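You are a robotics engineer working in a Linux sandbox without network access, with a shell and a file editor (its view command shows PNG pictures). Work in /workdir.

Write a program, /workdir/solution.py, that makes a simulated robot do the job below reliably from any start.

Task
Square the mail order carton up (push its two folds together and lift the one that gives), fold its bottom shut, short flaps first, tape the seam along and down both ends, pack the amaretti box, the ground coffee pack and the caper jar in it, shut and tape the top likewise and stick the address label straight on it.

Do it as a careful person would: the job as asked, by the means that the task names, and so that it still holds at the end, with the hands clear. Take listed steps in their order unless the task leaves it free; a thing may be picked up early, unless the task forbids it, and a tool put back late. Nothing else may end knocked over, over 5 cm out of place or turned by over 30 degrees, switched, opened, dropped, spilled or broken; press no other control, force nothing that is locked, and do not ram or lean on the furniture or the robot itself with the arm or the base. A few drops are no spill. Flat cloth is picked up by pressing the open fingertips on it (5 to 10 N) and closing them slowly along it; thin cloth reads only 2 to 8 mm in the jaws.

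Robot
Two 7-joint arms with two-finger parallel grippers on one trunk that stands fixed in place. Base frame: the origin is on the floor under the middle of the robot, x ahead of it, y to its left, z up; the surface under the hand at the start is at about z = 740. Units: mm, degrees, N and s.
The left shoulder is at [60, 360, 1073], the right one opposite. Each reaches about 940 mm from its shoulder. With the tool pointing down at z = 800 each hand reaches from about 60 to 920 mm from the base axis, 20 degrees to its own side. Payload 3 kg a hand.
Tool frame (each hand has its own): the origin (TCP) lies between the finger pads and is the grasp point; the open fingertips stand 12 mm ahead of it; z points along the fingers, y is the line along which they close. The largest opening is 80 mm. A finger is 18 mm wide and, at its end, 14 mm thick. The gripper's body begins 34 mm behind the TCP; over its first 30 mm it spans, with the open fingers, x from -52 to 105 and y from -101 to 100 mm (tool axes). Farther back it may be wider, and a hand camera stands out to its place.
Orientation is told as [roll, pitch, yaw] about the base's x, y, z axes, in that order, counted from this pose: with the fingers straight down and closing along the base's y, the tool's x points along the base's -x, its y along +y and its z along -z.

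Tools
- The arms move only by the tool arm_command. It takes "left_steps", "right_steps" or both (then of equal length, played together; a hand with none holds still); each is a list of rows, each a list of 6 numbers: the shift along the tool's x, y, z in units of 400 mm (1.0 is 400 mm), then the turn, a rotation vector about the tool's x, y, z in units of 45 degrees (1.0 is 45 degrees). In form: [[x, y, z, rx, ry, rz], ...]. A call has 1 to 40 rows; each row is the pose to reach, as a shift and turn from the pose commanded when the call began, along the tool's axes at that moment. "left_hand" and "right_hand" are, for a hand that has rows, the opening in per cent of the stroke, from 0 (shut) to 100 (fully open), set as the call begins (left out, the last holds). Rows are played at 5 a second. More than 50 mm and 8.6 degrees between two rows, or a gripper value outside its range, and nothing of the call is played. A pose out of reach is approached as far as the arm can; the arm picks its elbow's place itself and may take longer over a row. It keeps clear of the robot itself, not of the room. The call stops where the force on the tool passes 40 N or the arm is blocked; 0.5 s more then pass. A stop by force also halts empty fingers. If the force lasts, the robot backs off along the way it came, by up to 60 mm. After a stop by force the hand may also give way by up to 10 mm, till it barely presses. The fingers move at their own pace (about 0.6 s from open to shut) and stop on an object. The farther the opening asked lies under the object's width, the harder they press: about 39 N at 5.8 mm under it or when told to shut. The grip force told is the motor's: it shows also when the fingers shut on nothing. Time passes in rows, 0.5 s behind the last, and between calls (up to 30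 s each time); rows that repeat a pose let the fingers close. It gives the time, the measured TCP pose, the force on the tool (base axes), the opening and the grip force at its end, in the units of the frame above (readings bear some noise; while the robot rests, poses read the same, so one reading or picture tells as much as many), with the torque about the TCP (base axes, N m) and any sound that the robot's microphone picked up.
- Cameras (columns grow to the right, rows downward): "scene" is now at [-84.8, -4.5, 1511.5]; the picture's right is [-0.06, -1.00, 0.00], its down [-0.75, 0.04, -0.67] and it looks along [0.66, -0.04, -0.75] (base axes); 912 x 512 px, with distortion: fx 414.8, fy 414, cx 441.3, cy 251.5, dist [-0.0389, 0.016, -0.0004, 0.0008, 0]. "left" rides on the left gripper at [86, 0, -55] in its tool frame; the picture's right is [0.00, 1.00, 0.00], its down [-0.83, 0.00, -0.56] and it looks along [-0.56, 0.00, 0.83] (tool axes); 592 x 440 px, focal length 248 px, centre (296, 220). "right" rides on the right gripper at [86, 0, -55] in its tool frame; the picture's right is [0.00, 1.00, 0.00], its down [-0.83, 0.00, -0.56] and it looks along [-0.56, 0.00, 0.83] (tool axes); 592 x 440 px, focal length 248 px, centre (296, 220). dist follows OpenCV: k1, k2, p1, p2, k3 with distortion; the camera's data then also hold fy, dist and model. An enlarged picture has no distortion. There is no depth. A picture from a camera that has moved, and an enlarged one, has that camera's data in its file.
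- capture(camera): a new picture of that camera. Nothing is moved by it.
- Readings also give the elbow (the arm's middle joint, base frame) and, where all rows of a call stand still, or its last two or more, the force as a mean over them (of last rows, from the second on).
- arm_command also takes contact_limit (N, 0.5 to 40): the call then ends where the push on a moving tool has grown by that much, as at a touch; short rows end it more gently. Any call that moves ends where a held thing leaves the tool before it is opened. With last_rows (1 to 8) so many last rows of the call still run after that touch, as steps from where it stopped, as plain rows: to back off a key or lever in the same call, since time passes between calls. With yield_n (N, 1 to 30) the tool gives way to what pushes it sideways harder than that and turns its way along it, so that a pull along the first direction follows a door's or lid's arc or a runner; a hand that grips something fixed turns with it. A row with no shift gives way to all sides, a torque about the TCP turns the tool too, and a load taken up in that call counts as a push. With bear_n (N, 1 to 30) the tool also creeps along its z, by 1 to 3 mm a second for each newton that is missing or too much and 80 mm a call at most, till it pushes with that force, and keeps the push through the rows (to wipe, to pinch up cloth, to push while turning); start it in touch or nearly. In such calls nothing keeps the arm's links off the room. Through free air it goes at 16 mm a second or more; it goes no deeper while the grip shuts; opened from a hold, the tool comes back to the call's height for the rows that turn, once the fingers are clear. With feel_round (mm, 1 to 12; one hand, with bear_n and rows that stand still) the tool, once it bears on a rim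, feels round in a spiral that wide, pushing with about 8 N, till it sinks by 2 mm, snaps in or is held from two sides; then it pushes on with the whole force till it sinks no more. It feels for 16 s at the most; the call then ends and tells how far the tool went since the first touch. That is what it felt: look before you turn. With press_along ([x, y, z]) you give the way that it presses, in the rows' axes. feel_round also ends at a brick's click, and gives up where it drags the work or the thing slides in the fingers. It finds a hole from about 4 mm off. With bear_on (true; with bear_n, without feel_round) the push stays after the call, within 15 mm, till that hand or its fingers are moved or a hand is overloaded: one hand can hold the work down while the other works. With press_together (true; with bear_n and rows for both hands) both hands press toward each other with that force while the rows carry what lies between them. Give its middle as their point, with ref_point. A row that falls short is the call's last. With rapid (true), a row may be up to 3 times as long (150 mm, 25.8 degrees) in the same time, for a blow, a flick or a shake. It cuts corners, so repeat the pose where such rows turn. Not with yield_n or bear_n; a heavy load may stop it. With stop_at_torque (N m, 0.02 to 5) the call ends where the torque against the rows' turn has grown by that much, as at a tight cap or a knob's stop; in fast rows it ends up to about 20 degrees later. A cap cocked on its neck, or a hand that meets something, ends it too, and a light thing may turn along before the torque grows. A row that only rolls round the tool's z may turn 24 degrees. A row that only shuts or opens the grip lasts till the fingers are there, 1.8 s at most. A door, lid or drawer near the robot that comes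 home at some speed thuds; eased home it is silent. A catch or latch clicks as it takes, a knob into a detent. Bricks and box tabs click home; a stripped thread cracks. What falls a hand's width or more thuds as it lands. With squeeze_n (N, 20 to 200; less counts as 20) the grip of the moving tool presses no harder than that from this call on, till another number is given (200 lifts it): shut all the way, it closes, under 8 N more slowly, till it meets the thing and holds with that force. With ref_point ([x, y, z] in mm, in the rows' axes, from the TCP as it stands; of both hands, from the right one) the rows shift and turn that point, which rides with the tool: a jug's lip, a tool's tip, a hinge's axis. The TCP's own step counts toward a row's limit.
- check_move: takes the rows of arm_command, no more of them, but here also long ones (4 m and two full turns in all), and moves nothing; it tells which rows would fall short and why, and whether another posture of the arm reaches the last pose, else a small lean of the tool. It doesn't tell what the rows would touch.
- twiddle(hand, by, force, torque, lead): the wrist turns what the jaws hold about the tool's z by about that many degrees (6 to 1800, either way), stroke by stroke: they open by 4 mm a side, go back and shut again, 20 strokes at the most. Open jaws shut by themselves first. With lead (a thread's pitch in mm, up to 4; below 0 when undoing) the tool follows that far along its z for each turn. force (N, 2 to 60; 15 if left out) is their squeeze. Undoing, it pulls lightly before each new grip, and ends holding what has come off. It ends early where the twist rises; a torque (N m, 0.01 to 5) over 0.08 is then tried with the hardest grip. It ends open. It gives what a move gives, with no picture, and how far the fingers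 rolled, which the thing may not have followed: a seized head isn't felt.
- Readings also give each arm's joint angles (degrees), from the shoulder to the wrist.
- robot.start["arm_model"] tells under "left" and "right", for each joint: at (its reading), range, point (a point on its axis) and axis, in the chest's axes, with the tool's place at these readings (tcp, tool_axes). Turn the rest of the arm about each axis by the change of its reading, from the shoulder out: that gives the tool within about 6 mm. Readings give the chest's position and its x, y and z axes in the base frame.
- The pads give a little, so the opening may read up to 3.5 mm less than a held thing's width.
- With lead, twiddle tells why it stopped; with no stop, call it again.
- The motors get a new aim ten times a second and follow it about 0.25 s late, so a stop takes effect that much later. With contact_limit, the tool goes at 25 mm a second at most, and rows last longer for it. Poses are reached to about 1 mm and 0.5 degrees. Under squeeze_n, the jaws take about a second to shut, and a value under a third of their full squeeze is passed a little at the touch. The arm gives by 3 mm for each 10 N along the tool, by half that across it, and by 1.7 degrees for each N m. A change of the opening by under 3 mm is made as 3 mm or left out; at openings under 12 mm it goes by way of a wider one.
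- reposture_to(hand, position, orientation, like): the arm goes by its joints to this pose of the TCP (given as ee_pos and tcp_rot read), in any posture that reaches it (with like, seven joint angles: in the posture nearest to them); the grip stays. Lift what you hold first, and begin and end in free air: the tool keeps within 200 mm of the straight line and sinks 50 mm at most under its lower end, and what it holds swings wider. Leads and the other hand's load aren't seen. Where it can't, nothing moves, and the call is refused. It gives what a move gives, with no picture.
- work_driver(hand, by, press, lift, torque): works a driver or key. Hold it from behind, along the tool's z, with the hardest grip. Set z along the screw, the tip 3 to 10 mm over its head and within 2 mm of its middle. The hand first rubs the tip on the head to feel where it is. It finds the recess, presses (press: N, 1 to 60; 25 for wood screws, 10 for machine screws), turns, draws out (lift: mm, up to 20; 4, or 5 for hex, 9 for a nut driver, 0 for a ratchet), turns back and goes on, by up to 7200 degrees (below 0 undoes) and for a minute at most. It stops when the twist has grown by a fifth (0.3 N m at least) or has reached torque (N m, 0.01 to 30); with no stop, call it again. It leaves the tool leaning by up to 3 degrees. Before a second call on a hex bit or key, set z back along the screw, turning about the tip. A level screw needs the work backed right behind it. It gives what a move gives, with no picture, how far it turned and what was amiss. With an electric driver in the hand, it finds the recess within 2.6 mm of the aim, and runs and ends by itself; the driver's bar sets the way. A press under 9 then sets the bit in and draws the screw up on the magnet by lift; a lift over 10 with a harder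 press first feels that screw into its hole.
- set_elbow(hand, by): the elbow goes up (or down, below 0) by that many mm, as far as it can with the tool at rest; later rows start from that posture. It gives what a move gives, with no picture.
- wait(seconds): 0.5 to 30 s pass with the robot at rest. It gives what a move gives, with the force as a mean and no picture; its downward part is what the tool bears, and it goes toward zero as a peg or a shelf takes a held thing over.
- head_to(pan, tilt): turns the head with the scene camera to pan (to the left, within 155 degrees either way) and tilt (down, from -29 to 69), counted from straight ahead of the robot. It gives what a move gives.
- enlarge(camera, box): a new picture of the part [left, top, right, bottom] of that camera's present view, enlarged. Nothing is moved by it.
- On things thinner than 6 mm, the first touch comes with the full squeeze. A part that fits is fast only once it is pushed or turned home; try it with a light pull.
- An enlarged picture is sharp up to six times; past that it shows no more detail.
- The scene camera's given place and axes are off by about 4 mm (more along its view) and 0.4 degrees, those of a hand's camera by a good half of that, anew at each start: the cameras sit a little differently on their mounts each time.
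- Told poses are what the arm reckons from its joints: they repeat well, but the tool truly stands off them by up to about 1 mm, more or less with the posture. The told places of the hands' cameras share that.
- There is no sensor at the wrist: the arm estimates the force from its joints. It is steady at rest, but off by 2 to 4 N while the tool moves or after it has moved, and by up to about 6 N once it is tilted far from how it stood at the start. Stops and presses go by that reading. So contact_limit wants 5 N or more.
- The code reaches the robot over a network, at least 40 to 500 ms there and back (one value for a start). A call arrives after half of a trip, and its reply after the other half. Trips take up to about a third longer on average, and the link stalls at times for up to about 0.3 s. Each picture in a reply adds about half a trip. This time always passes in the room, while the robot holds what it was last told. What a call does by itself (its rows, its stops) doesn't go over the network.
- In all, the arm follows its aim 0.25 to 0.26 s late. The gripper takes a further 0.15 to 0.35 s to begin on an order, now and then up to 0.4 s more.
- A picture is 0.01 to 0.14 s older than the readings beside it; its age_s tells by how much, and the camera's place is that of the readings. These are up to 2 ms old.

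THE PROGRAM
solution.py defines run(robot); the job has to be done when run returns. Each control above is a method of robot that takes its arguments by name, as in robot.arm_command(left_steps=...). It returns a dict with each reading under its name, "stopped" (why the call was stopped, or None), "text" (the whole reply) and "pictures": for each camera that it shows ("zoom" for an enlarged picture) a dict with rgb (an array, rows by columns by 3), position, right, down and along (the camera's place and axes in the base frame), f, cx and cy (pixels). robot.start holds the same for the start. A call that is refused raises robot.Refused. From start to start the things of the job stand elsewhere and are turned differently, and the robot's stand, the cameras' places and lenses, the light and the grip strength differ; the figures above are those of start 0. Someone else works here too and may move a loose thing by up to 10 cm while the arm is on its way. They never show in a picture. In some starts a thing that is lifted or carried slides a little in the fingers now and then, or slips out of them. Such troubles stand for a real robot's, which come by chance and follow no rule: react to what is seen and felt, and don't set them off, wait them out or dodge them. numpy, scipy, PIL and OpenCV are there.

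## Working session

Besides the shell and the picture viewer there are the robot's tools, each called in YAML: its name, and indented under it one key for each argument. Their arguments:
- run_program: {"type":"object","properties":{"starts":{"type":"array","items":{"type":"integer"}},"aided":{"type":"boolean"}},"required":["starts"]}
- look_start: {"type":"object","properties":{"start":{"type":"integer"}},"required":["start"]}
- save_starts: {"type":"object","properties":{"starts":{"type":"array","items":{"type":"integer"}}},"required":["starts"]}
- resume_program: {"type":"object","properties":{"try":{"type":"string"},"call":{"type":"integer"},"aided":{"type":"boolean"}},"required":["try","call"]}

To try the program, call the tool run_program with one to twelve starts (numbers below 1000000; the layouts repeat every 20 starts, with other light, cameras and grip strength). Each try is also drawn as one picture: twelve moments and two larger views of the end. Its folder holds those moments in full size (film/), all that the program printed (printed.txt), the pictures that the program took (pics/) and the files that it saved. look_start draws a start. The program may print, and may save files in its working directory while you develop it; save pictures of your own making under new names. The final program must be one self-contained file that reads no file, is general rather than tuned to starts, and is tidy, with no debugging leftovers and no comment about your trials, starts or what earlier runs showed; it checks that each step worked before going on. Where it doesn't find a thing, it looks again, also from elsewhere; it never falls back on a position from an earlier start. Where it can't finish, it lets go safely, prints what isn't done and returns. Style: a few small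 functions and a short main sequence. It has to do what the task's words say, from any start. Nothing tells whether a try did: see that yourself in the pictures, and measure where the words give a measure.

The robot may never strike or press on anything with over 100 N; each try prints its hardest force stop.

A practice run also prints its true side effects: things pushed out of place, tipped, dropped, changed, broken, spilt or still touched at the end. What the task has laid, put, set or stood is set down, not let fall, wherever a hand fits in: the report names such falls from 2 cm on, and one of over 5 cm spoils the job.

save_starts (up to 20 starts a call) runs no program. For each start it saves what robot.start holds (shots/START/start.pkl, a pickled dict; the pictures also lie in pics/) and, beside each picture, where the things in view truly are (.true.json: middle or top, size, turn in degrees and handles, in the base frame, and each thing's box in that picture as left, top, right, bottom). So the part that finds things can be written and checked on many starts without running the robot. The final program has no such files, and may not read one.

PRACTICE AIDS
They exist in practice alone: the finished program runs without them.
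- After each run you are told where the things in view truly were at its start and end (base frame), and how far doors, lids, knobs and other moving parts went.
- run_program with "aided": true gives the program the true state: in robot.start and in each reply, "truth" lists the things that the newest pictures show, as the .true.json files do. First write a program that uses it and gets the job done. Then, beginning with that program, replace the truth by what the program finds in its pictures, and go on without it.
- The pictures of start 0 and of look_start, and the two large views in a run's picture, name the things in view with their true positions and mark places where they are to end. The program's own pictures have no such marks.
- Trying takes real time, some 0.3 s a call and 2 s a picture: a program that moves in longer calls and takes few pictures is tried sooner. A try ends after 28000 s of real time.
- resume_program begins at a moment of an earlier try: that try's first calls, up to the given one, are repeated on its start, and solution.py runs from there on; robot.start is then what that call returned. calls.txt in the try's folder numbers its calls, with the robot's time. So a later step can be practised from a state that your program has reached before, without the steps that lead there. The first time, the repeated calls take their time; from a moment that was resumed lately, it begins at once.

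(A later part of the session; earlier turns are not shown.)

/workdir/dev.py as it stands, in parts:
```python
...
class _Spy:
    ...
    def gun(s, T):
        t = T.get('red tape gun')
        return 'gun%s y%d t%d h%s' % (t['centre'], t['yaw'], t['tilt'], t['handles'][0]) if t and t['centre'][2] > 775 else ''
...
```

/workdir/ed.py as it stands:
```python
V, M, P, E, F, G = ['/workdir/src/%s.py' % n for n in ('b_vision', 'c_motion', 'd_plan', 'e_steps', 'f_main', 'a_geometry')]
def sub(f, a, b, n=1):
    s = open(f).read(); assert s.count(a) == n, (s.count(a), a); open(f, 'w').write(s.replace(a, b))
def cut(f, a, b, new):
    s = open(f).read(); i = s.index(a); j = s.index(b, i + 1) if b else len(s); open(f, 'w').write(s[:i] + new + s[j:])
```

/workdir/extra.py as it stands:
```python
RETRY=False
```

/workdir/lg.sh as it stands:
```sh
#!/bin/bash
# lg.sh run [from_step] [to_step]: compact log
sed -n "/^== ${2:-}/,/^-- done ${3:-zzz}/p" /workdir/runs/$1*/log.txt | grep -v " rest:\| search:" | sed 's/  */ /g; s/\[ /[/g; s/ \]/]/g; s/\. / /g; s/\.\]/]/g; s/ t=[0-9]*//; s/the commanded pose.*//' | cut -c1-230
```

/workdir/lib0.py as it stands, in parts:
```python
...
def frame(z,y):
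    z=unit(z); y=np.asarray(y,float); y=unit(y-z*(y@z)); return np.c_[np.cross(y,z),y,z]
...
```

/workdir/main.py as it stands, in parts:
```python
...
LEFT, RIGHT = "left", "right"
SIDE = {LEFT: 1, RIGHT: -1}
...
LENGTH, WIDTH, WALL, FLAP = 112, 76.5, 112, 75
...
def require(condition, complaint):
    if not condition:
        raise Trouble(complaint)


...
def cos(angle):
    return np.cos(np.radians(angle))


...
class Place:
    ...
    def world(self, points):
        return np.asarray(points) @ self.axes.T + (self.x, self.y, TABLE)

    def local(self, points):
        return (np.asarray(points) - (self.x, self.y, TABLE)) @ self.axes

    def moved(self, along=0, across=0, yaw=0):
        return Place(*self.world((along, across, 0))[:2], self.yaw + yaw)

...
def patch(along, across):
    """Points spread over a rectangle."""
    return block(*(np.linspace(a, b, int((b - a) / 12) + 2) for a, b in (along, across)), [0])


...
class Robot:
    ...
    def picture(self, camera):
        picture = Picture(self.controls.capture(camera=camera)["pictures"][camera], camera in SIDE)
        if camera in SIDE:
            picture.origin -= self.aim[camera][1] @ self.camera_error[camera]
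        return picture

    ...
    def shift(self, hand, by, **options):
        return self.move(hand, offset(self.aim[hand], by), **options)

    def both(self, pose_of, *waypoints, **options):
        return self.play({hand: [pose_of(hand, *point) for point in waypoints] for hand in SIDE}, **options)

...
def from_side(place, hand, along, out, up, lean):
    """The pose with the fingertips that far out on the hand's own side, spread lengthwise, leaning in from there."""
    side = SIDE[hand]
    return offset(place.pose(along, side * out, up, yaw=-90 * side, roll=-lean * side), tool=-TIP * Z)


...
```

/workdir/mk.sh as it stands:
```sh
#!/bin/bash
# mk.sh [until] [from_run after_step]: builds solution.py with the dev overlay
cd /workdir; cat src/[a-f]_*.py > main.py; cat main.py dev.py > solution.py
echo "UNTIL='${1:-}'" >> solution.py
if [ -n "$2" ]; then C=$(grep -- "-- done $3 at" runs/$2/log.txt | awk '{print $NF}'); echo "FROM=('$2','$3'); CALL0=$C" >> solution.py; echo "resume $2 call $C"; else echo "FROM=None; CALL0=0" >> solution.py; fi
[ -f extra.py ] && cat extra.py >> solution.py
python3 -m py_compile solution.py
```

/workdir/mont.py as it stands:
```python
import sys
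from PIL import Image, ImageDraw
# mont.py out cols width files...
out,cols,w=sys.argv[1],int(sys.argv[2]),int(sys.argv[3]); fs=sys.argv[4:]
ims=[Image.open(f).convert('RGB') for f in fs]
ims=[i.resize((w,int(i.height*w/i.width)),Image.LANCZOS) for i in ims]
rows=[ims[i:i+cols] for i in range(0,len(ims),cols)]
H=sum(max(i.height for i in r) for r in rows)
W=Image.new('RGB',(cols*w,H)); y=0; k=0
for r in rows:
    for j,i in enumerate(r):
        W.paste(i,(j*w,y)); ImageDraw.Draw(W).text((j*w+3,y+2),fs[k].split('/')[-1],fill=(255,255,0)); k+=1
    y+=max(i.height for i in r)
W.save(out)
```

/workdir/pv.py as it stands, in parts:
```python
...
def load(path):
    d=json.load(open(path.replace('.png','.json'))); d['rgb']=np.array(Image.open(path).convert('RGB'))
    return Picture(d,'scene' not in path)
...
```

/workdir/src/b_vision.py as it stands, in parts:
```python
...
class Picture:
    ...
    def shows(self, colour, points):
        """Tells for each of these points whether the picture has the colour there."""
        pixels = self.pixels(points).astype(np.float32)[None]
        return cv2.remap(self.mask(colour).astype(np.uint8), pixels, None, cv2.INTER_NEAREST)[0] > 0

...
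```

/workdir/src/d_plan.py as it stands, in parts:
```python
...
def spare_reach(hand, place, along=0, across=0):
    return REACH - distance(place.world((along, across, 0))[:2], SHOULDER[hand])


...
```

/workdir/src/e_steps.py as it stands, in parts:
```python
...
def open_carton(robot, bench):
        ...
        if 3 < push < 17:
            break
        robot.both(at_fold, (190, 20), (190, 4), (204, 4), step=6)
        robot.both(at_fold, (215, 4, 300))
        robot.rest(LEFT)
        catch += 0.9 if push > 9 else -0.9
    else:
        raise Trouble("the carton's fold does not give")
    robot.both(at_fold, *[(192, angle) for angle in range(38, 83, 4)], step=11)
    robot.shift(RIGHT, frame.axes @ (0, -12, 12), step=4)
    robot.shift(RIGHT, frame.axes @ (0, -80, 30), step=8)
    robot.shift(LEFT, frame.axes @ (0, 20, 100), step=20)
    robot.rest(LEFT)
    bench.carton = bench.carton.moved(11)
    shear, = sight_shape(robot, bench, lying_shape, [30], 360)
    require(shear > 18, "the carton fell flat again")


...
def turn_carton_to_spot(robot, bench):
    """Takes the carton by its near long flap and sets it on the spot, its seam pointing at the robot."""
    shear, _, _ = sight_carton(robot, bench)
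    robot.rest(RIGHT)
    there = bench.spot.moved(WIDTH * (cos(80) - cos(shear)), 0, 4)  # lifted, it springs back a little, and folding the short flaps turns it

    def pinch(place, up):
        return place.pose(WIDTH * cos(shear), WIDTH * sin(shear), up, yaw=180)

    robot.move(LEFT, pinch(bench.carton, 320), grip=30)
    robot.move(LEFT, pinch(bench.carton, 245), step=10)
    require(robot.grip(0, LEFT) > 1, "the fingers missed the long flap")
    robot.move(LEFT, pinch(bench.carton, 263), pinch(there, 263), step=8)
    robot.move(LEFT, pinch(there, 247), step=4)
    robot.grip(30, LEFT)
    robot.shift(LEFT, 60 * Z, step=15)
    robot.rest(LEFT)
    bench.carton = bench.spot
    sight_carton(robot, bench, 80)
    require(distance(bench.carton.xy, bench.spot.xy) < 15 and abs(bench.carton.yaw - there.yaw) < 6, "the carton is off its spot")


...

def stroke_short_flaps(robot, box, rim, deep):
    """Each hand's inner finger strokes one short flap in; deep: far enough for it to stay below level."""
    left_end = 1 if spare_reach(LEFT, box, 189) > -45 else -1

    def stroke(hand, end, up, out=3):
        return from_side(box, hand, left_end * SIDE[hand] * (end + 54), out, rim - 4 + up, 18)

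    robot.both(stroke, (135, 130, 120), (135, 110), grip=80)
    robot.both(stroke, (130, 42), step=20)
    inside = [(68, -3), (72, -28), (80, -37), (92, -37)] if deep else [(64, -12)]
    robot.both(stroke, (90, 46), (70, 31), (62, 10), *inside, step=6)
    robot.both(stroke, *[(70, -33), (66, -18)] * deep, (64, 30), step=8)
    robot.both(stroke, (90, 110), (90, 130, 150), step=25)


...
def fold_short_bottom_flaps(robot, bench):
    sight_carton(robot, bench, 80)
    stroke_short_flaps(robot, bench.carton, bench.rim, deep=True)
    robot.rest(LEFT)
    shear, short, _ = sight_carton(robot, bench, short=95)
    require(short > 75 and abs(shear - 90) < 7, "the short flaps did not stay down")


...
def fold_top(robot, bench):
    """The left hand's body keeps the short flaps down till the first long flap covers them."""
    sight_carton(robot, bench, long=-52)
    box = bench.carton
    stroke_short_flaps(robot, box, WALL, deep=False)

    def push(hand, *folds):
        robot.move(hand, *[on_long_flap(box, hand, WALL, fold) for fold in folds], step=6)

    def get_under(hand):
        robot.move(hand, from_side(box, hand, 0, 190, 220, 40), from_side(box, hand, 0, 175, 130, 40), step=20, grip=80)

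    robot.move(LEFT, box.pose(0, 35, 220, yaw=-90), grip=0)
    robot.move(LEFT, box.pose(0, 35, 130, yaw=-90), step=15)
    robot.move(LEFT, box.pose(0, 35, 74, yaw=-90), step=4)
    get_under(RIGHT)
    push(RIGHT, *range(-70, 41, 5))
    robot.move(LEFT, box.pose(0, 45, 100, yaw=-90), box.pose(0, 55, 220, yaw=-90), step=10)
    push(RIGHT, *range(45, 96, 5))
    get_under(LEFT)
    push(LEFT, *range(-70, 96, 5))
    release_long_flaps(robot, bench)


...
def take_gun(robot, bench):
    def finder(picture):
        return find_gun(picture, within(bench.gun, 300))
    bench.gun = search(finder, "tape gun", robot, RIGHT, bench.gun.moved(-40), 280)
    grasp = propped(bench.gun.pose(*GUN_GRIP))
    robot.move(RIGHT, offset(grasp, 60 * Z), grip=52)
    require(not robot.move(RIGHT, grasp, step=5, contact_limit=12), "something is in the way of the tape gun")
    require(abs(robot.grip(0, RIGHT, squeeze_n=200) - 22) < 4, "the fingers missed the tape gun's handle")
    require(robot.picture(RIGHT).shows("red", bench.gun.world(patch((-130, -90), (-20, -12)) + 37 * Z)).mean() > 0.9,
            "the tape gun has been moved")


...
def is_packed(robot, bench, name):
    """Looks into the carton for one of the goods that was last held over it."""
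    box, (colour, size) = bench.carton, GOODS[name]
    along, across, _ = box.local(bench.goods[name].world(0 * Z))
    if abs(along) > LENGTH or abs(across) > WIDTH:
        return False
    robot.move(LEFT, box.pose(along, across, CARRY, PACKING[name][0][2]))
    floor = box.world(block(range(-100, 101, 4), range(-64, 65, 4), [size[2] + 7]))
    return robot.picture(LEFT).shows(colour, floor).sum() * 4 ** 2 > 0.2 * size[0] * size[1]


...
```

View /workdir/v/m.png

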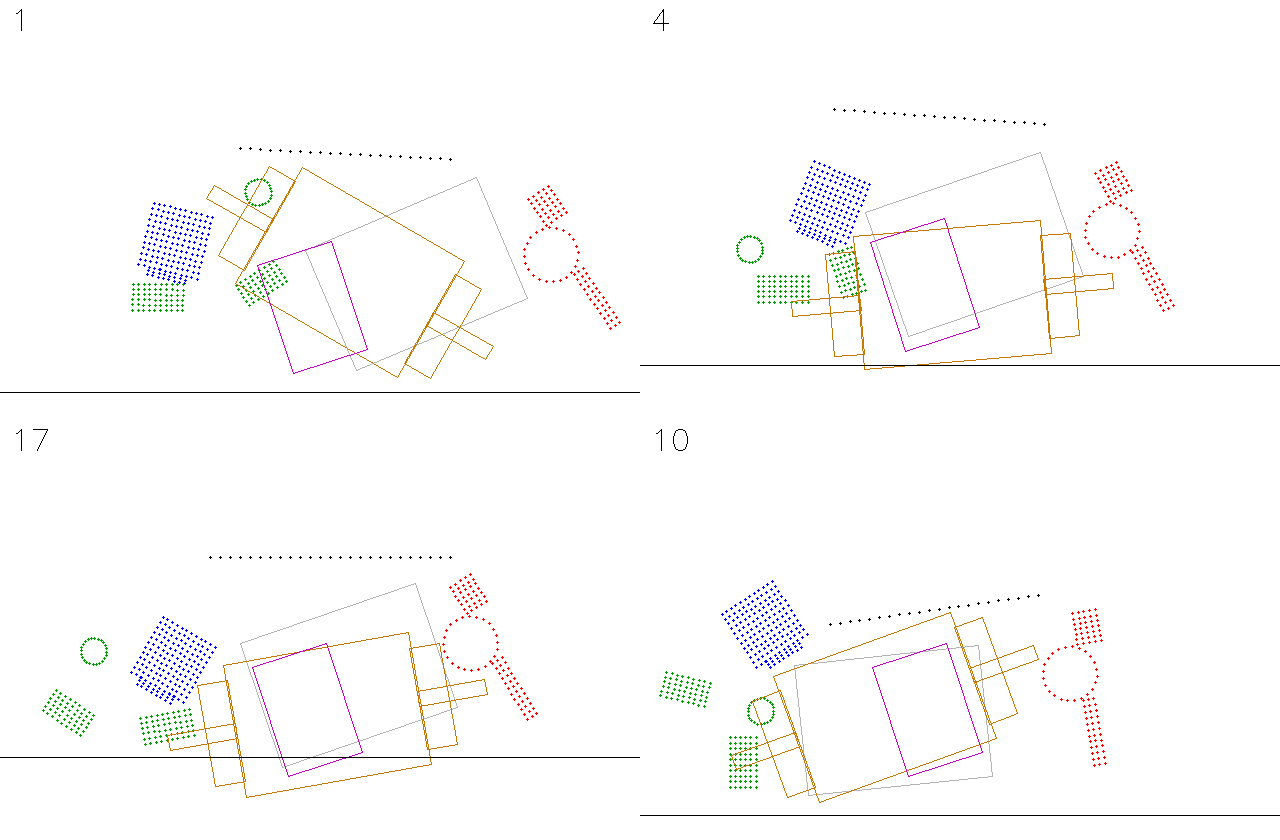

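```bash
cd /workdir && grep -n -B9 -A1 "TROUBLE" runs/062_start2/log.txt | grep -v "rest:" | sed 's/  */ /g; s/\[ /[/g; s/ \]/]/g; s/\. / /g; s/ t=[0-9]*//' | cut -c1-220 | head -36; grep -A14 "TROUBLE.*flap" runs/062_start2/log.txt | grep "saw\|square" | cut -c1-200;  grep -A22 "TROUBLE.*gun has" runs/062_start2/log.txt | grep "saw"; grep -B8 "TROUBLE.*gun has" runs/062_start3/log.txt | cut -c1-150; python3 - <<'E'
import json
T=json.load(open('/workdir/runs/062_start2/truth.json'))
for k,v in T.items():
    for n in ('red tape gun','amaretti box'):
        if n in v and (int(k)>150): print(k,n[:3],v[n]['centre'],v[n]['yaw'],v[n].get('tilt'),end=' | ')
E
python3 mont.py v/m.png 3 520 runs/062_start2/p162_right.png runs/062_start2/p470_scene.png runs/062_start2/p506_scene.png runs/062_start2/p490_right.png runs/062_start2/film/*1[01]*.png
```

```text
102- saw carton (629.8 -116.0 90.0) [16.6 -1.3 -1.5] match 0.96
103--- done stand_carton_up at call 84
104-== square_carton
105-[85] search:527 r p[611.3 -116.1 1212.4] r[0 0 0] F[2 1.7 0.7] T[-16 33 4] o60.1 g0 e1375 
106-[86] picture right bbf=0 btf=0 bw=162 fbf=0 ftf=1 lbf=0 ltf=-1 lw=17 rbf=0 rw=17 C[628.5 -116.5 871.] yaw 88.7 
107- saw carton (630.2 -118.0 89.7) [18.1 -1.5 -0.2] match 0.95
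108-[87] square_carton:834 l p[637.8 -19 1060.6] r[0 0 -72] F[-0.9 -0.9 0.5] T[12 5 -5] o23.9 g0 e1313 | r p[623.9 -216.4 1059.8] r[0 0 -72] F[1.9 0.6 1.2] T[-15 36 2] o24.1 g0 e1378 
109-[88] square_carton:835 l p[638 -19.5 1025.7] r[0 0 -72] F[-0.5 -0.4 1.3] T[18 -8 -3] o23.9 g0 e1307 | r p[623.4 -216.9 1025.1] r[0 0 -72] F[0.7 1.2 1.7] T[-15 8 12] o24.1 g0 e1374 
110-[89] square_carton:836 l p[637.9 -19 1010.5] r[0 0 -72] F[-0.5 -0.7 0.3] T[14 4 3] o23.9 g0 e1303 | r p[623.9 -217.1 1014.6] r[0 0 -72] F[2.5 0 3.] T[-18 16 -3] o24.1 g0 e1373 
111:!! TROUBLE <run_path>.Trouble: a finger met the edge of a flap
112-[90] picture scene bbf=0 btf=0 bw=162 fbf=0 ftf=1 lbf=0 ltf=-1 lw=17 rbf=0 rtf=1 rw=17 C[628 -116.5 871.5] yaw 88.4 
--
196- held at (616.5 -111.5 3.3) match 0.92
197-[157] search:527 r p[825.1 -471.3 1021.3] r[0 0 2] F[2.6 1.2 1.7] T[-22 37 3] o79.7 g0 e1214 
198-[158] picture right bbf=90 btf=1 bw=92 fbf=90 ftf=1 lbf=93 lw=87 rbf=92 rtf=0 rw=87 C[619.5 -114 871.] yaw 2.6 
199- saw tape gun (904.9 -476.4 2.4) match 0.42
200-[159] take_gun:979 r p[868.6 -494.1 830.] r[0 -18 2] F[1.5 0.3 1.7] T[-18 35 22] o51.7 g0 e1155 
201-[160] take_gun:980 r p[868.8 -494.3 770.9] r[0 -18 2] F[0.8 -0.6 0.8] T[-8 12 15] o51.7 g0 e1115 
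202-[161] take_gun:981 r p[869.3 -494.3 770.8] r[0 -18 2] F[2 -2.2 1.2] T[7 30 2] o22.0 g32 e1113 
203-[162] picture right bbf=90 btf=1 bw=92 fbf=90 lbf=93 lw=87 rbf=92 rtf=0 rw=87 C[619.5 -114 871.] yaw 2.6 
204- shows red 0.80 (8)
205:!! TROUBLE <run_path>.Trouble: the tape gun has been moved
206-[163] picture scene bbf=90 btf=1 bw=92 fbf=90 ftf=1 lbf=93 lw=87 rbf=92 rtf=0 rw=87 C[619.5 -114 871.] yaw 2.6 
--
335-[272] rest-REPOSTURE:448 r p[450.6 -560.2 1099.9] r[0 0 0] F[-0.4 1 0.6] T[-16 -2 -7] o40.0 g0 e1393 [3 -23 -27 135 -11 66 -18] 
336-[273] search:527 l p[760 340.3 989.9] r[0 0 -20] F[-0.7 -0.4 0.9] T[11 10 -2] o39.5 g0 e1291 
337-[274] picture left btf=-52 ftf=-52 I[617.0, -109.0, 748.0] 2.0 
338- saw amaretti box (759.3 340.4 0.2) err 4.3 0.4 0.2 match 0.94
339-[275] pick_good:689 l p[758.8 340.1 869.7] r[0 0 0] F[-0.9 -0.1 1.] T[1 11 5] o67.5 g0 e1249 
340-[276] picture left btf=-52 ftf=-52 rtf=0 I[617.0, -109.0, 748.0] 2.0 
341-[277] pick_good:696 l p[758.7 341.5 834.1] r[0 0 -1] F[-1 -0.1 0.7] T[-1 -5 -2] o67.5 g0 e1233 
342-[278] pick_good:697 l p[758.6 341.2 784.8] r[0 0 -1] F[-0.3 -1.2 0.6] T[14 1 6] o67.5 g0 e1205 
343-[279] pick_good:698 l p[758.3 341.2 785.3] r[0 0 -1] F[-0.2 -1.3 1.] T[17 -7 7] o0.0 g25 e1206 
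344:!! TROUBLE <run_path>.Trouble: the fingers missed the amaretti box
345-[280] picture scene btf=-52 fbf=90 ftf=-52 rw=87 I[617.0, -109.0, 748.0] 2.0 
--
   saw carton (628.5 -115.0 89.7) [18.7 -0.4 -0.8]  match 0.95
[99] square_carton:834 t=244 l p[ 637.1  -18.5 1060.2] r[  0   0 -72] F[-0.5 -1.5  1.3] T[10  2 -5] o23.9 g0 e1313 | r p[ 619.4 -212.8 1059.7] r[  0   0 -72] F[1.5 0.4 1.7] T[-12  15  -3] o24.1 g0 e13
[100] square_carton:835 t=246 l p[ 636.8  -16.9 1024.7] r[  0   0 -72] F[ 0.2 -0.8  1.2] T[15 13 -6] o23.9 g0 e1310 | r p[ 619.7 -213.  1024.2] r[ -1   0 -72] F[1.8 0.4 2. ] T[ 1 24  2] o24.1 g0 e1373
[101] square_carton:836 t=248 l p[636.5 -17.3 983.1] r[  0   0 -72] F[-1.   0.3  1.8] T[  3  -8 -10] o23.9 g0 e1299 | r p[ 620.6 -212.7  985.2] r[  0   0 -72] F[1.2 1.5 7.1] T[-19  -5  -8] o24.1 g0 e1
[102] square_carton:837 t=250 l p[633.6 -17.6 983.3] r[  0   0 -72] F[-0.8  1.6  1.5] T[-10  -8  -6] o3.2 g33 e1301 | r p[ 622.6 -212.3  983.2] r[ -1   0 -72] F[ 1.8 -0.2  4. ] T[-11  21  -1] o3.2 g33
   saw carton (619.2 -114.2 2.6) [88.2 89.9 57.7]  match 0.95
[292] search:527 t=675 r p[ 731.3 -613.9 1020.9] r[ 0  0 -4] F[ 0.9 -1.9 -1. ] T[ 21   8 -18] o64.0 g0 e1287  
[293] picture right bbf=90 btf=1 bw=92 fbf=90 ftf=1 lbf=90 lw=87 rbf=90 rtf=0 rw=87 C[ 553.  -161.5  871. ] yaw 21.8 
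   saw tape gun (773.3 -616.7 -4.5)   match 0.48
[294] take_gun:979 t=678 r p[ 731.  -629.3  828.7] r[  0 -18  -4] F[ 2.3 -1.4 -0.4] T[18 15 -4] o52.1 g0 e1245  
[295] take_gun:980 t=682 r p[ 731.  -629.2  769.1] r[  0 -18  -4] F[ 1.1 -2.5 -0.6] T[43  3 15] o52.1 g0 e1209  
[296] take_gun:981 t=685 r p[ 731.3 -629.6  769.9] r[  0 -18  -4] F[ 1.5 -3.4 -0.5] T[36  1  2] o22.1 g25 e1209  
[297] picture right bbf=90 btf=1 bw=92 fbf=90 lbf=90 lw=87 rbf=90 rtf=0 rw=87 C[ 553.  -161.5  871. ] yaw 21.8 
   shows red 0.90 (9)
!! TROUBLE <run_path>.Trouble: the tape gun has been moved
156 ama [755.0, 340.0, 765.0] 180.0 0 | 158 ama [755.0, 340.0, 765.0] 180.0 0 | 162 red [904.0, -475.0, 769.0] 3.0 0 | 162 ama [755.0, 340.0, 765.0] 180.0 0 | 163 red [904.0, -475.0, 769.0] 3.0 0 | 163 ama [755.0, 340.0, 765.0] 180.0 0 | 171 ama [755.0, 340.0, 765.0] 180.0 0 | 181 ama [755.0, 340.0, 765.0] 180.0 0 | 183 ama [755.0, 340.0, 765.0] 180.0 0 | 187 red [904.0, -474.0, 769.0] 3.0 0 | 187 ama [755.0, 340.0, 765.0] 180.0 0 | 236 ama [755.0, 340.0, 765.0] 180.0 0 | 237 ama [755.0, 340.0, 765.0] 180.0 0 | 239 ama [755.0, 340.0, 765.0] 180.0 0 | 241 ama [755.0, 340.0, 765.0] 180.0 0 | 243 ama [755.0, 340.0, 765.0] 180.0 0 | 261 ama [755.0, 340.0, 765.0] 180.0 0 | 268 ama [755.0, 340.0, 765.0] 180.0 0 | 270 ama [755.0, 340.0, 765.0] 180.0 0 | 274 ama [755.0, 340.0, 765.0] 180.0 0 | 276 ama [755.0, 340.0, 765.0] 180.0 0 | 280 ama [829.0, 379.0, 765.0] -179.0 0 | 289 ama [829.0, 379.0, 765.0] -179.0 0 | 292 ama [829.0, 379.0, 765.0] -179.0 0 | 294 ama [829.0, 379.0, 765.0] -179.0 0 | 304 ama [567.0, -96.0, 772.0] 2.0 0 | 307 ama [567.0, -96.0, 772.0] 2.0 0 | 310 ama [567.0, -96.0, 772.0] 2.0 0 | 312 ama [567.0, -96.0, 772.0] 2.0 0 | 322 ama [571.0, -98.0, 772.0] 3.0 0 | 325 ama [571.0, -98.0, 772.0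] 3.0 0 | 328 ama [571.0, -98.0, 772.0] 3.0 0 | 330 ama [571.0, -98.0, 772.0] 3.0 0 | 340 ama [571.0, -98.0, 772.0] 3.0 0 | 343 ama [571.0, -98.0, 772.0] 3.0 0 | 363 ama [572.0, -97.0, 772.0] 2.0 0 | 365 ama [572.0, -97.0, 772.0] 2.0 0 | 375 ama [572.0, -98.0, 772.0] 3.0 0 | 377 ama [572.0, -98.0, 772.0] 3.0 0 | 381 red [904.0, -471.0, 769.0] 3.0 0 | 381 ama [572.0, -98.0, 772.0] 3.0 0 | 430 ama [572.0, -96.0, 772.0] 3.0 0 | 431 ama [572.0, -96.0, 772.0] 3.0 0 | 433 ama [572.0, -96.0, 772.0] 3.0 0 | 435 ama [572.0, -96.0, 772.0] 3.0 0 | 436 ama [572.0, -96.0, 772.0] 3.0 0 | 444 ama [572.0, -96.0, 772.0] 3.0 0 | 454 ama [572.0, -96.0, 772.0] 3.0 0 | 456 ama [572.0, -96.0, 772.0] 3.0 0 | 460 red [905.0, -469.0, 769.0] 4.0 0 | 460 ama [572.0, -96.0, 772.0] 3.0 0 | 470 ama [572.0, -96.0, 772.0] 3.0 0 | 478 ama [572.0, -96.0, 772.0] 3.0 0 | 488 ama [572.0, -96.0, 772.0] 3.0 0 | 490 ama [572.0, -96.0, 772.0] 3.0 0 | 492 ama [572.0, -96.0, 772.0] 3.0 0 | 494 ama [572.0, -96.0, 772.0] 3.0 0 | 496 ama [572.0, -96.0, 772.0] 3.0 0 | 498 ama [572.0, -96.0, 772.0] 3.0 0 | 499 ama [572.0, -96.0, 772.0] 3.0 0 | 506 ama [572.0, -96.0, 772.0] 3.0 0 | 
```

View /workdir/v/m.png

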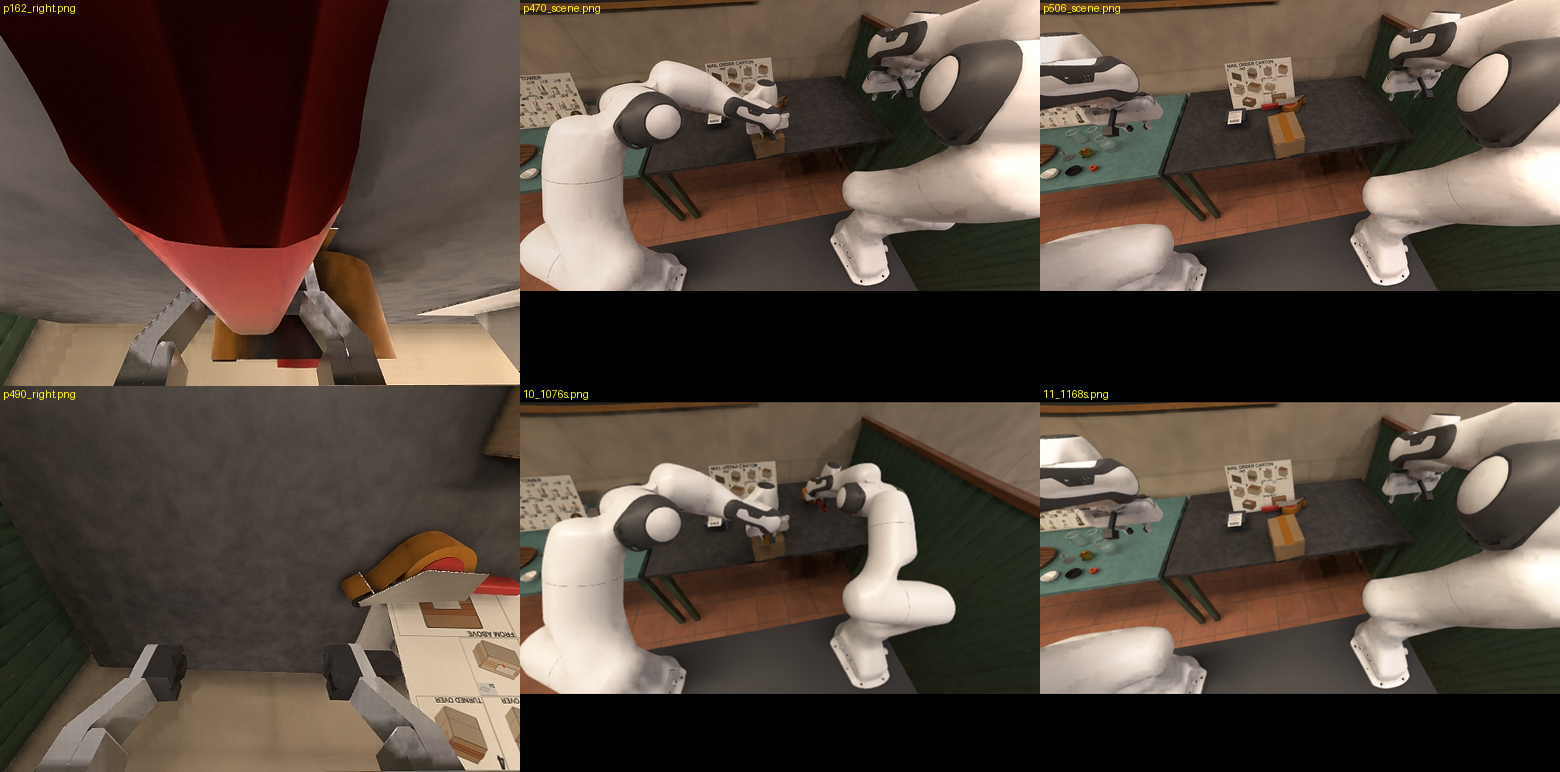

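```bash
cd /workdir && for s in 0 2 3; do echo "start $s"; sed -n '/^== open_carton/,/^-- done fold_long_bottom/p' runs/062_start$s/log.txt | grep "^==\|saw carton\|picture right" | sed 's/.* lw=\([0-9]*\).*\(C\[.*\)/   true lw=\1 \2/; s/  */ /g' | tr '\n' ' ' | sed 's/==/\n==/g' | cut -c1-330; echo; done; ./lg.sh 062_start2 open_carton stand_carton_up | grep -v picture | cut -c1-200
```

```text
start 0

== open_carton  true lw=2 C[ 543.5 -229. 746. ] yaw 87.7   true lw=33 C[ 542.5 -220. 785.5] yaw 87.2   saw carton (541.7 -217.2 87.0) [34.8] match 0.98 
== stand_carton_up  true lw=33 C[ 542.5 -220. 785.5] yaw 87.2   saw carton (541.7 -217.4 86.7) [35.6] match 0.98  true lw=22 C[ 573.5 -168.5 871. ] yaw 88.7   saw carton (576.0 -171.0 90.0) [23.8 -1.8 -3. ] match 0.97 
== square_carton  true lw=22 C[ 573.5 -168.5 871. ] yaw 88.7   saw carton (576.0 -168.2 90.0) [23.2 -1.1 -3.6] match 0.95  true lw=87 C[ 573.5 -168.5 871. ] yaw 82.0   saw carton (577.5 -168.0 82.0) [87.3 0.7 -1.8] match 0.91 
== turn_carton_to_spot  true lw=87 C[ 573.5 -168.5 871. ] yaw 82.0   saw carton (577.5 -169.0 82.0) [87.6 0.9 -1.2] match 0.90  true lw=79 C[ 553.5 -168. 871. ] yaw 17.7   saw carton (554.5 -170.0 17.8) [79.5 0.1 -3. ] match 0.90 
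== fold_short_bottom_flaps  true lw=79 C[ 553.5 -168. 871. ] yaw 17.7   saw carton (554.5 -170.0 17.8) [79.8 0.3 -3.1] match 0.89  true lw=87 C[ 552.5 -169. 871. ] yaw 14.0   saw carton (553.5 -172.5 14.3) [ 88.2 101.6 -4.7] match 0.94 
== fold_long_bottom_flaps  true lw=87 C[ 552.5 -169. 871. ] yaw 14.0   saw carton (554.0 -171.8 14.3) [ 87.5 101.3 -4.3] match 0.94  true lw=87 C[ 553.5 -171.5 871. ] yaw 14.2   saw carton (554.0 -169.0 14.3) [ 87.6 102.3 44.8] match 0.96 

start 2

== open_carton [49] picture right bbf=0 btf=0 bw=178 fbf=0 ftf=0 lbf=0 ltf=0 lw=2 I[587.0, -135.0, 818.0] -96.0  [59] picture right bbf=0 btf=0 bw=174 fbf=0 ftf=0 lbf=0 ltf=0 lw=6 I[588.0, -136.0, 818.0] -96.0  [71] picture right bbf=0 btf=0 bw=158 fbf=0 ftf=0 lbf=0 ltf=0 lw=21 I[585.0, -157.0, 819.0] -96.0   saw carton (627.1 -
== stand_carton_up [73] picture right bbf=0 btf=0 bw=158 fbf=0 ftf=0 lbf=0 ltf=0 lw=21 I[585.0, -157.0, 819.0] -96.0   saw carton (626.6 -229.7 83.8) [24.] match 0.98  true lw=17 C[ 628.5 -116.5 871. ] yaw 88.7   saw carton (629.8 -116.0 90.0) [16.6 -1.3 -1.5] match 0.96 
== square_carton  true lw=17 C[ 628.5 -116.5 871. ] yaw 88.7   saw carton (630.2 -118.0 89.7) [18.1 -1.5 -0.2] match 0.95  true lw=17 C[ 627. -115.5 871. ] yaw 89.0   saw carton (628.5 -115.0 89.7) [18.7 -0.4 -0.8] match 0.95  true lw=88 C[ 627.5 -114. 871. ] yaw 80.5   saw carton (629.8 -113.0 80.7) [88.5 -0.4 -0.3] match 0.93 
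== turn_carton_to_spot  true lw=88 C[ 627.5 -114. 871. ] yaw 80.5   saw carton (629.8 -113.2 80.4) [88.4 -0.4 -0.3] match 0.93  true lw=80 C[ 620. -112.5 871. ] yaw 6.9   saw carton (620.8 -112.5 7.1) [80.9 0. -1.5] match 0.87 
== fold_short_bottom_flaps  true lw=80 C[ 620. -112.5 871. ] yaw 6.9   saw carton (620.8 -113.0 7.1) [81.2 0. -1.5] match 0.87  true lw=87 C[ 620.5 -114. 871. ] yaw 2.1   saw carton (620.8 -114.2 2.4) [87.8 98.3 -2.7] match 0.95 
== fold_long_bottom_flaps  true lw=87 C[ 620.5 -114. 871. ] yaw 2.1   saw carton (620.8 -114.0 2.4) [87.6 95. -2.7] match 0.94  true lw=87 C[ 620. -114. 871.] yaw 2.6   saw carton (620.2 -113.2 2.6) [87.3 94.8 44.4] match 0.96 

start 3

== open_carton [47] picture right bbf=0 btf=0 bw=178 fbf=0 ftf=0 lbf=0 ltf=0 lw=2 I[485.0, -152.0, 818.0] -67.0  [59] picture right bbf=0 btf=0 bw=142 fbf=0 ftf=0 lbf=0 ltf=0 lw=38 I[488.0, -155.0, 818.0] -67.0   saw carton (556.0 -187.6 112.4) [40.1] match 0.99 
== stand_carton_up [61] picture right bbf=0 btf=0 bw=142 fbf=0 ftf=0 lbf=0 ltf=0 lw=38 I[488.0, -155.0, 818.0] -67.0   saw carton (556.5 -188.1 112.4) [39.6] match 0.98  true lw=27 C[ 562.5 -166. 871. ] yaw 89.2   saw carton (565.8 -164.2 90.0) [28.5 0.7 1.2] match 0.97 
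== square_carton  true lw=27 C[ 562.5 -166. 871. ] yaw 89.2   saw carton (564.8 -164.2 90.0) [28.6 -0.4 0.9] match 0.96  true lw=88 C[ 564. -166. 871.] yaw 82.3   saw carton (570.2 -164.8 83.0) [88.8 -0.9 6.3] match 0.88 
== turn_carton_to_spot  true lw=88 C[ 564. -166. 871.] yaw 82.3   saw carton (569.2 -164.8 83.0) [88.2 -0.6 5. ] match 0.88  true lw=81 C[ 550.5 -167. 871. ] yaw 18.8   saw carton (551.5 -165.8 18.8) [81.8 -0.1 -0.6] match 0.89 
== fold_short_bottom_flaps  true lw=81 C[ 550.5 -167. 871. ] yaw 18.8   saw carton (551.0 -165.8 19.1) [80.9 0. -0.6] match 0.90  true lw=87 C[ 552.5 -165.5 871. ] yaw 20.7   saw carton (554.0 -164.5 20.9) [87.6 93.8 -1.9] match 0.94 
== fold_long_bottom_flaps  true lw=87 C[ 552.5 -165.5 871. ] yaw 20.7   saw carton (554.0 -164.5 21.0) [87.5 94.4 -2.1] match 0.94  true lw=87 C[ 552.5 -165. 871. ] yaw 20.9   saw carton (554.0 -162.5 21.0) [87.6 95. 45.1] match 0.96 

== open_carton
 saw flat carton (628.2 -215.4 84.0) err -1.0 0.1 -0.0 match 0.97
[50] open_carton:776 l p[648 -11.1 828.3] r[0 -10 -96] F[-1.4 -0.8 0.4] T[16 -14 6] o59.1 g0 e1252 | r p[606.6 -420.3 833] r[0 -10 84] F[1.6 0.1 -0.7] T[-2 30 11] o60.1 g0 e1331 
[51] open_carton:777 l p[647.8 -10.7 771.3] r[0 -10 -96] F[-0.1 -0.8 0.7] T[11 7 8] o59.1 g0 e1221 | r p[607 -420.3 776.9] r[0 -10 84] F[0.3 -0.2 -0.6] T[0 11 8] o60.1 g0 e1301 
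[52] open_carton:778 l p[649.1 -21.4 753.8] r[0 -9 -96] F[-0.1 18.1 2.8] T[18 1 -12] o59.1 g0 e1205 | r p[609 -408.1 777.9] r[0 -9 84] F[1 -17.6 1.3] T[-41 45 14] o60.1 g0 e1301 
[53] open_carton:779 l p[649.8 -21.4 753.8] r[0 -10 -96] F[1.9 19.1 1.8] T[25 2 -16] o59.1 g0 e1205 | r p[611.9 -380.4 844.1] r[0 -10 84] F[-0.6 -15.9 8.8] T[-15 45 -12] o59.9 g0 e1334 
[54] open_carton:780 l p[649.7 -21.4 753.8] r[0 -10 -96] F[2 18.7 2.2] T[27 10 -19] o59.1 g0 e1205 | r p[611.8 -380.4 844.2] r[0 -10 84] F[-0.9 -15.9 9.2] T[-15 40 -11] o59.9 g0 e1334 
[55] open_carton:783 l p[646.3 -20.3 754] r[0 -11 -96] F[-0.8 -0.4 0.4] T[12 14 3] o59.1 g0 e1208 | r p[606.7 -410.7 762.8] r[0 -10 84] F[1.4 0.4 0.1] T[-20 27 1] o60.1 g0 e1293 
[56] open_carton:784 l p[650.9 -0 1053.7] r[0 -10 -96] F[-0.6 -0.3 -0.5] T[13 4 5] o59.1 g0 e1328 | r p[605.9 -432.1 1062.7] r[0 -10 84] F[2.2 -0.6 0.7] T[-8 34 2] o60.1 g0 e1387 
 saw flat carton (628.0 -218.6 84.2) err -1.2 -3.0 0.2 match 0.96
[60] open_carton:776 l p[649.1 -13.3 829.1] r[0 -10 -96] F[0 -0.9 0.1] T[16 8 6] o59.1 g0 e1253 | r p[607.9 -424.3 833.1] r[0 -10 84] F[1.6 1.2 -1.1] T[-23 35 6] o60.1 g0 e1329 
[61] open_carton:777 l p[648.7 -13.4 771.7] r[0 -10 -96] F[0.6 -1.8 0.1] T[29 22 2] o59.1 g0 e1220 | r p[607.2 -423.7 776.8] r[0 -10 84] F[1.6 -0.9 1.2] T[4 21 1] o60.1 g0 e1300 
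[62] open_carton:778 l p[649.7 -25.6 754.1] r[0 -9 -96] F[1 13.7 2.7] T[19 14 -9] o59.1 g0 e1203 | r p[609.5 -409.2 779] r[0 -10 84] F[0.8 -14.4 2] T[-11 69 23] o60.1 g0 e1302 
[63] open_carton:779 l p[646 -30.1 753.8] r[0 -10 -95] F[1.1 4.7 0.2] T[2 -6 16] o59.1 g0 e1204 | r p[611.8 -386.9 840.7] r[0 -10 84] F[1.4 -3.3 -0.2] T[-9 34 24] o60.1 g0 e1334 
[64] open_carton:780 l p[646 -30.1 753.8] r[0 -10 -95] F[0.6 4.8 1] T[2 -5 14] o59.1 g0 e1204 | r p[611.5 -386.1 841.4] r[0 -10 84] F[0.9 -3.8 0.5] T[2 30 24] o60.1 g0 e1334 
[65] open_carton:789 l p[648.1 -23 756.3] r[0 -25 -96] F[-0.6 6.6 -0.1] T[-44 2 26] o59.1 g0 e1208 | r p[622.4 -284.6 905.3] r[0 -10 84] F[0.2 -7.9 2.2] T[-4 19 2] o60.1 g0 e1354 
[66] open_carton:790 r p[621.1 -294.1 915.8] r[0 -10 84] F[1 -0.4 0.2] T[-11 23 1] o60.1 g0 e1358 
[67] open_carton:791 r p[612.6 -373.3 946.2] r[0 -10 84] F[2.8 1.7 1.4] T[-30 40 12] o60.1 g0 e1368 
[68] open_carton:792 l p[648.6 -5.5 855.3] r[0 -24 -96] F[-1.5 -0.5 -1] T[1 -6 18] o59.1 g0 e1270 
 saw carton (627.1 -230.2 83.8) [23.4] match 0.98
-- done open_carton at call 71
== stand_carton_up
 saw carton (626.6 -229.7 83.8) [24] match 0.98
[75] stand_carton_up:809 l p[453.2 -217.5 863.5] r[55 0 -96] F[-0.2 -3.1 0.7] T[35 -5 48] o48.1 g0 e1275 
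[76] stand_carton_up:810 l p[506.8 -223.5 809] r[55 0 -96] F[-1.2 -3 0.7] T[33 -25 53] o48.1 g0 e1223 
[77] stand_carton_up:811 l p[507.1 -223.7 809.4] r[56 0 -97] F[-0.6 -3.1 2.1] T[27 -63 46] o4.9 g32 e1222 
[78] stand_carton_up:814 l p[649.9 -121.8 1008.5] r[0 0 -90] F[-1.3 -1.7 0] T[21 -5 -11] o2.9 g32 e1229 
[79] stand_carton_up:815 l p[649.3 -123.6 999.7] r[0 0 -90] F[0.1 -2 16.4] T[21 8 -6] o2.9 g33 e1228 
[80] stand_carton_up:816 l p[649.7 -123.6 1000.5] r[0 0 -90] F[-1.2 -0.5 1.4] T[2 1 -2] o29.9 g0 e1227 
[81] stand_carton_up:817 l p[649.6 -122.8 1048.9] r[0 0 -90] F[0 -1.1 -0.2] T[8 3 4] o29.9 g0 e1230 
 saw carton (629.8 -116.0 90.0) [16.6 -1.3 -1.5] match 0.96
-- done stand_carton_up at call 84
```

```bash
cd /workdir && cat chk3.py | head -60; cat runs/061_start0/printed.txt | cut -c1-200 | head -50
```

```text
import json,re,glob,sys,collections
d=json.load(open(glob.glob('runs/%s*/chk.json'%sys.argv[1])[0])); R=collections.defaultdict(dict)
for k,v in d.items():
    n,a,b,c=k.split(); o=R[int(a),int(b)].setdefault(int(c),[])
    if not v.startswith('every'):
        m=re.search(r'(\w+) hand would fall short: row (\d+).*?\(row \d+: (.*?); short by (\d+)',v)
        o.append('%s.%s%s%s%s'%(n.replace('ape',''),m[1][0],m[2],'S' if 'stretch' in m[3] else 'J' if 'joint' in m[3] else 'C',m[4]) if m else n+v[:50])
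for k,r in R.items(): print(k,' | '.join('%d: %s'%(y,' '.join(o) or 'ok') for y,o in r.items()))
```

```bash
cd /workdir && python3 chk3.py 061 | cut -c1-250
```

```text
(5, 550) -110: t187.r11J15 | -150: t187.r11J22 t112.r11J24 | -190: t187.r11J19 t112.r11J22 | -230: ok
(5, 580) -110: ok | -150: ok | -190: ok | -230: pack.l1S9
(5, 620) -110: ok | -150: ok | -190: pack.l1S12 | -230: pack.l1S44
(10, 490) -110: t187.r10J24 t112.r10J34 | -150: t187.r10J25 t112.r10J36 | -190: t187.r10J18 t112.r10J30 | -230: t187.r11C5 t112.r11C28
(10, 520) -110: t187.r11J31 t112.r10J6 | -150: t187.r11J29 t112.r10J8 | -190: t187.r11J12 t112.r11J16 | -230: ok
(10, 550) -110: ok | -150: ok | -190: ok | -230: pack.l3S11
(10, 580) -110: ok | -150: ok | -190: ok | -230: pack.l3S152
(10, 620) -110: ok | -150: ok | -190: pack.l1S7 | -230: pack.l1S38
(15, 490) -110: t187.r10J8 t112.r10J17 | -150: t187.r11J21 t112.r10J8 | -190: t187.r12C15 t112.r11C14 | -230: ok
(15, 520) -110: t187.r11J11 t112.r11J12 | -150: ok | -190: ok | -230: ok
(15, 550) -110: ok | -150: ok | -190: ok | -230: pack.l3S16
(15, 580) -110: ok | -150: ok | -190: ok | -230: pack.l3S110
(15, 620) -110: short.r1S21 | -150: short.r1S16 | -190: short.r1S13 t187.r2S12 pack.l3S120 | -230: short.l2C17 t187.r2S43 t112.r2S17 pack.l1S33
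(20, 490) -110: t187.r11J5 t112.r11J8 | -150: ok | -190: ok | -230: short.l2C17
(20, 520) -110: ok | -150: ok | -190: ok | -230: short.l2C32
(20, 550) -110: ok | -150: ok | -190: ok | -230: short.l2C45 pack.l3S16
(25, 490) -110: ok | -150: ok | -190: short.l2C17 turn.l2J25 | -230: short.l2C67 turn.l2J36
(25, 520) -110: ok | -150: ok | -190: short.l2C32 | -230: short.l2C79 turn.l2J23
(25, 550) -110: ok | -150: short.l2C10 | -190: short.l2C47 | -230: short.l2C87 turn.l6J39 pack.l3S20
```

```bash
cd /workdir && python3 - <<'E'
from ed import *
sub(E, '''    robot.both(at_fold, *[(192, angle) for angle in range(38, 83, 4)], step=11)
    robot.shift(RIGHT, frame.axes @ (0, -12, 12), step=4)
    robot.shift(RIGHT, frame.axes @ (0, -80, 30), step=8)
    robot.shift(LEFT, frame.axes @ (0, 20, 100), step=20)
''', '''    robot.both(at_fold, *[(192, angle) for angle in (*range(38, 83, 4), *range(76, 39, -6))], step=11)
    robot.both(at_fold, (206, 36), step=4)
    robot.both(at_fold, (215, 36, 120), step=20)
''')
sub(E, 'box.local(bench.goods[name].world(0 * Z))\n    if abs', 'box.local(bench.goods[name].world(0 * Z))\n    if abs')
sub(E, '''    require(robot.picture(RIGHT).shows("red", bench.gun.world(patch((-130, -90), (-20, -12)) + 37 * Z)).mean() > 0.9,
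            "the tape gun has been moved")''', '''    handle = bench.gun.world(patch((-130, -90), (-20, -12)) + 37 * Z)
    require(robot.picture(RIGHT).shows("red", handle).mean() > 0.5, "the tape gun has been moved")''')
sub(E, '''    there = bench.spot.moved(WIDTH * (cos(80) - cos(shear)), 0, 4)  # lifted, it springs back a little, and folding the short flaps turns it
''', '''    spring_back = WIDTH * (cos(80) - cos(shear))  # of its walls, once it hangs
    there = bench.spot.moved(spring_back, yaw=2 - 2 * left_hands_end(bench))  # folding the short flaps turns it back
''')
sub(E, '''def stroke_short_flaps(robot, box, rim, deep):
    """Each hand's inner finger strokes one short flap in; deep: far enough for it to stay below level."""
    left_end = 1 if spare_reach(LEFT, box, 189) > -45 else -1

    def stroke(hand, end, up, out=3):
        return from_side(box, hand, left_end * SIDE[hand] * (end + 54), out, rim - 4 + up, 18)

    robot.both(stroke, (135, 130, 120), (135, 110), grip=80)''', '''def left_hands_end(bench):
    """1 if the left hand reaches the carton's far end, else -1."""
    return 1 if spare_reach(LEFT, bench.spot, 189) > -50 else -1


def stroke_short_flaps(robot, bench, deep):
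    """Each hand's inner finger strokes one short flap in; deep: far enough for it to stay below level."""
    def stroke(hand, end, up, out=3):
        return from_side(bench.carton, hand, left_hands_end(bench) * SIDE[hand] * (end + 54), out, bench.rim - 4 + up, 18)

    robot.both(stroke, (130, 130, 120), (130, 105), grip=80)''')
sub(E, "stroke_short_flaps(robot, bench.carton, bench.rim, deep=True)", "stroke_short_flaps(robot, bench, deep=True)")
sub(E, "stroke_short_flaps(robot, box, WALL, deep=False)", "stroke_short_flaps(robot, bench, deep=False)")
E
rm extra.py; ./mk.sh
```

```text
(no output)
```

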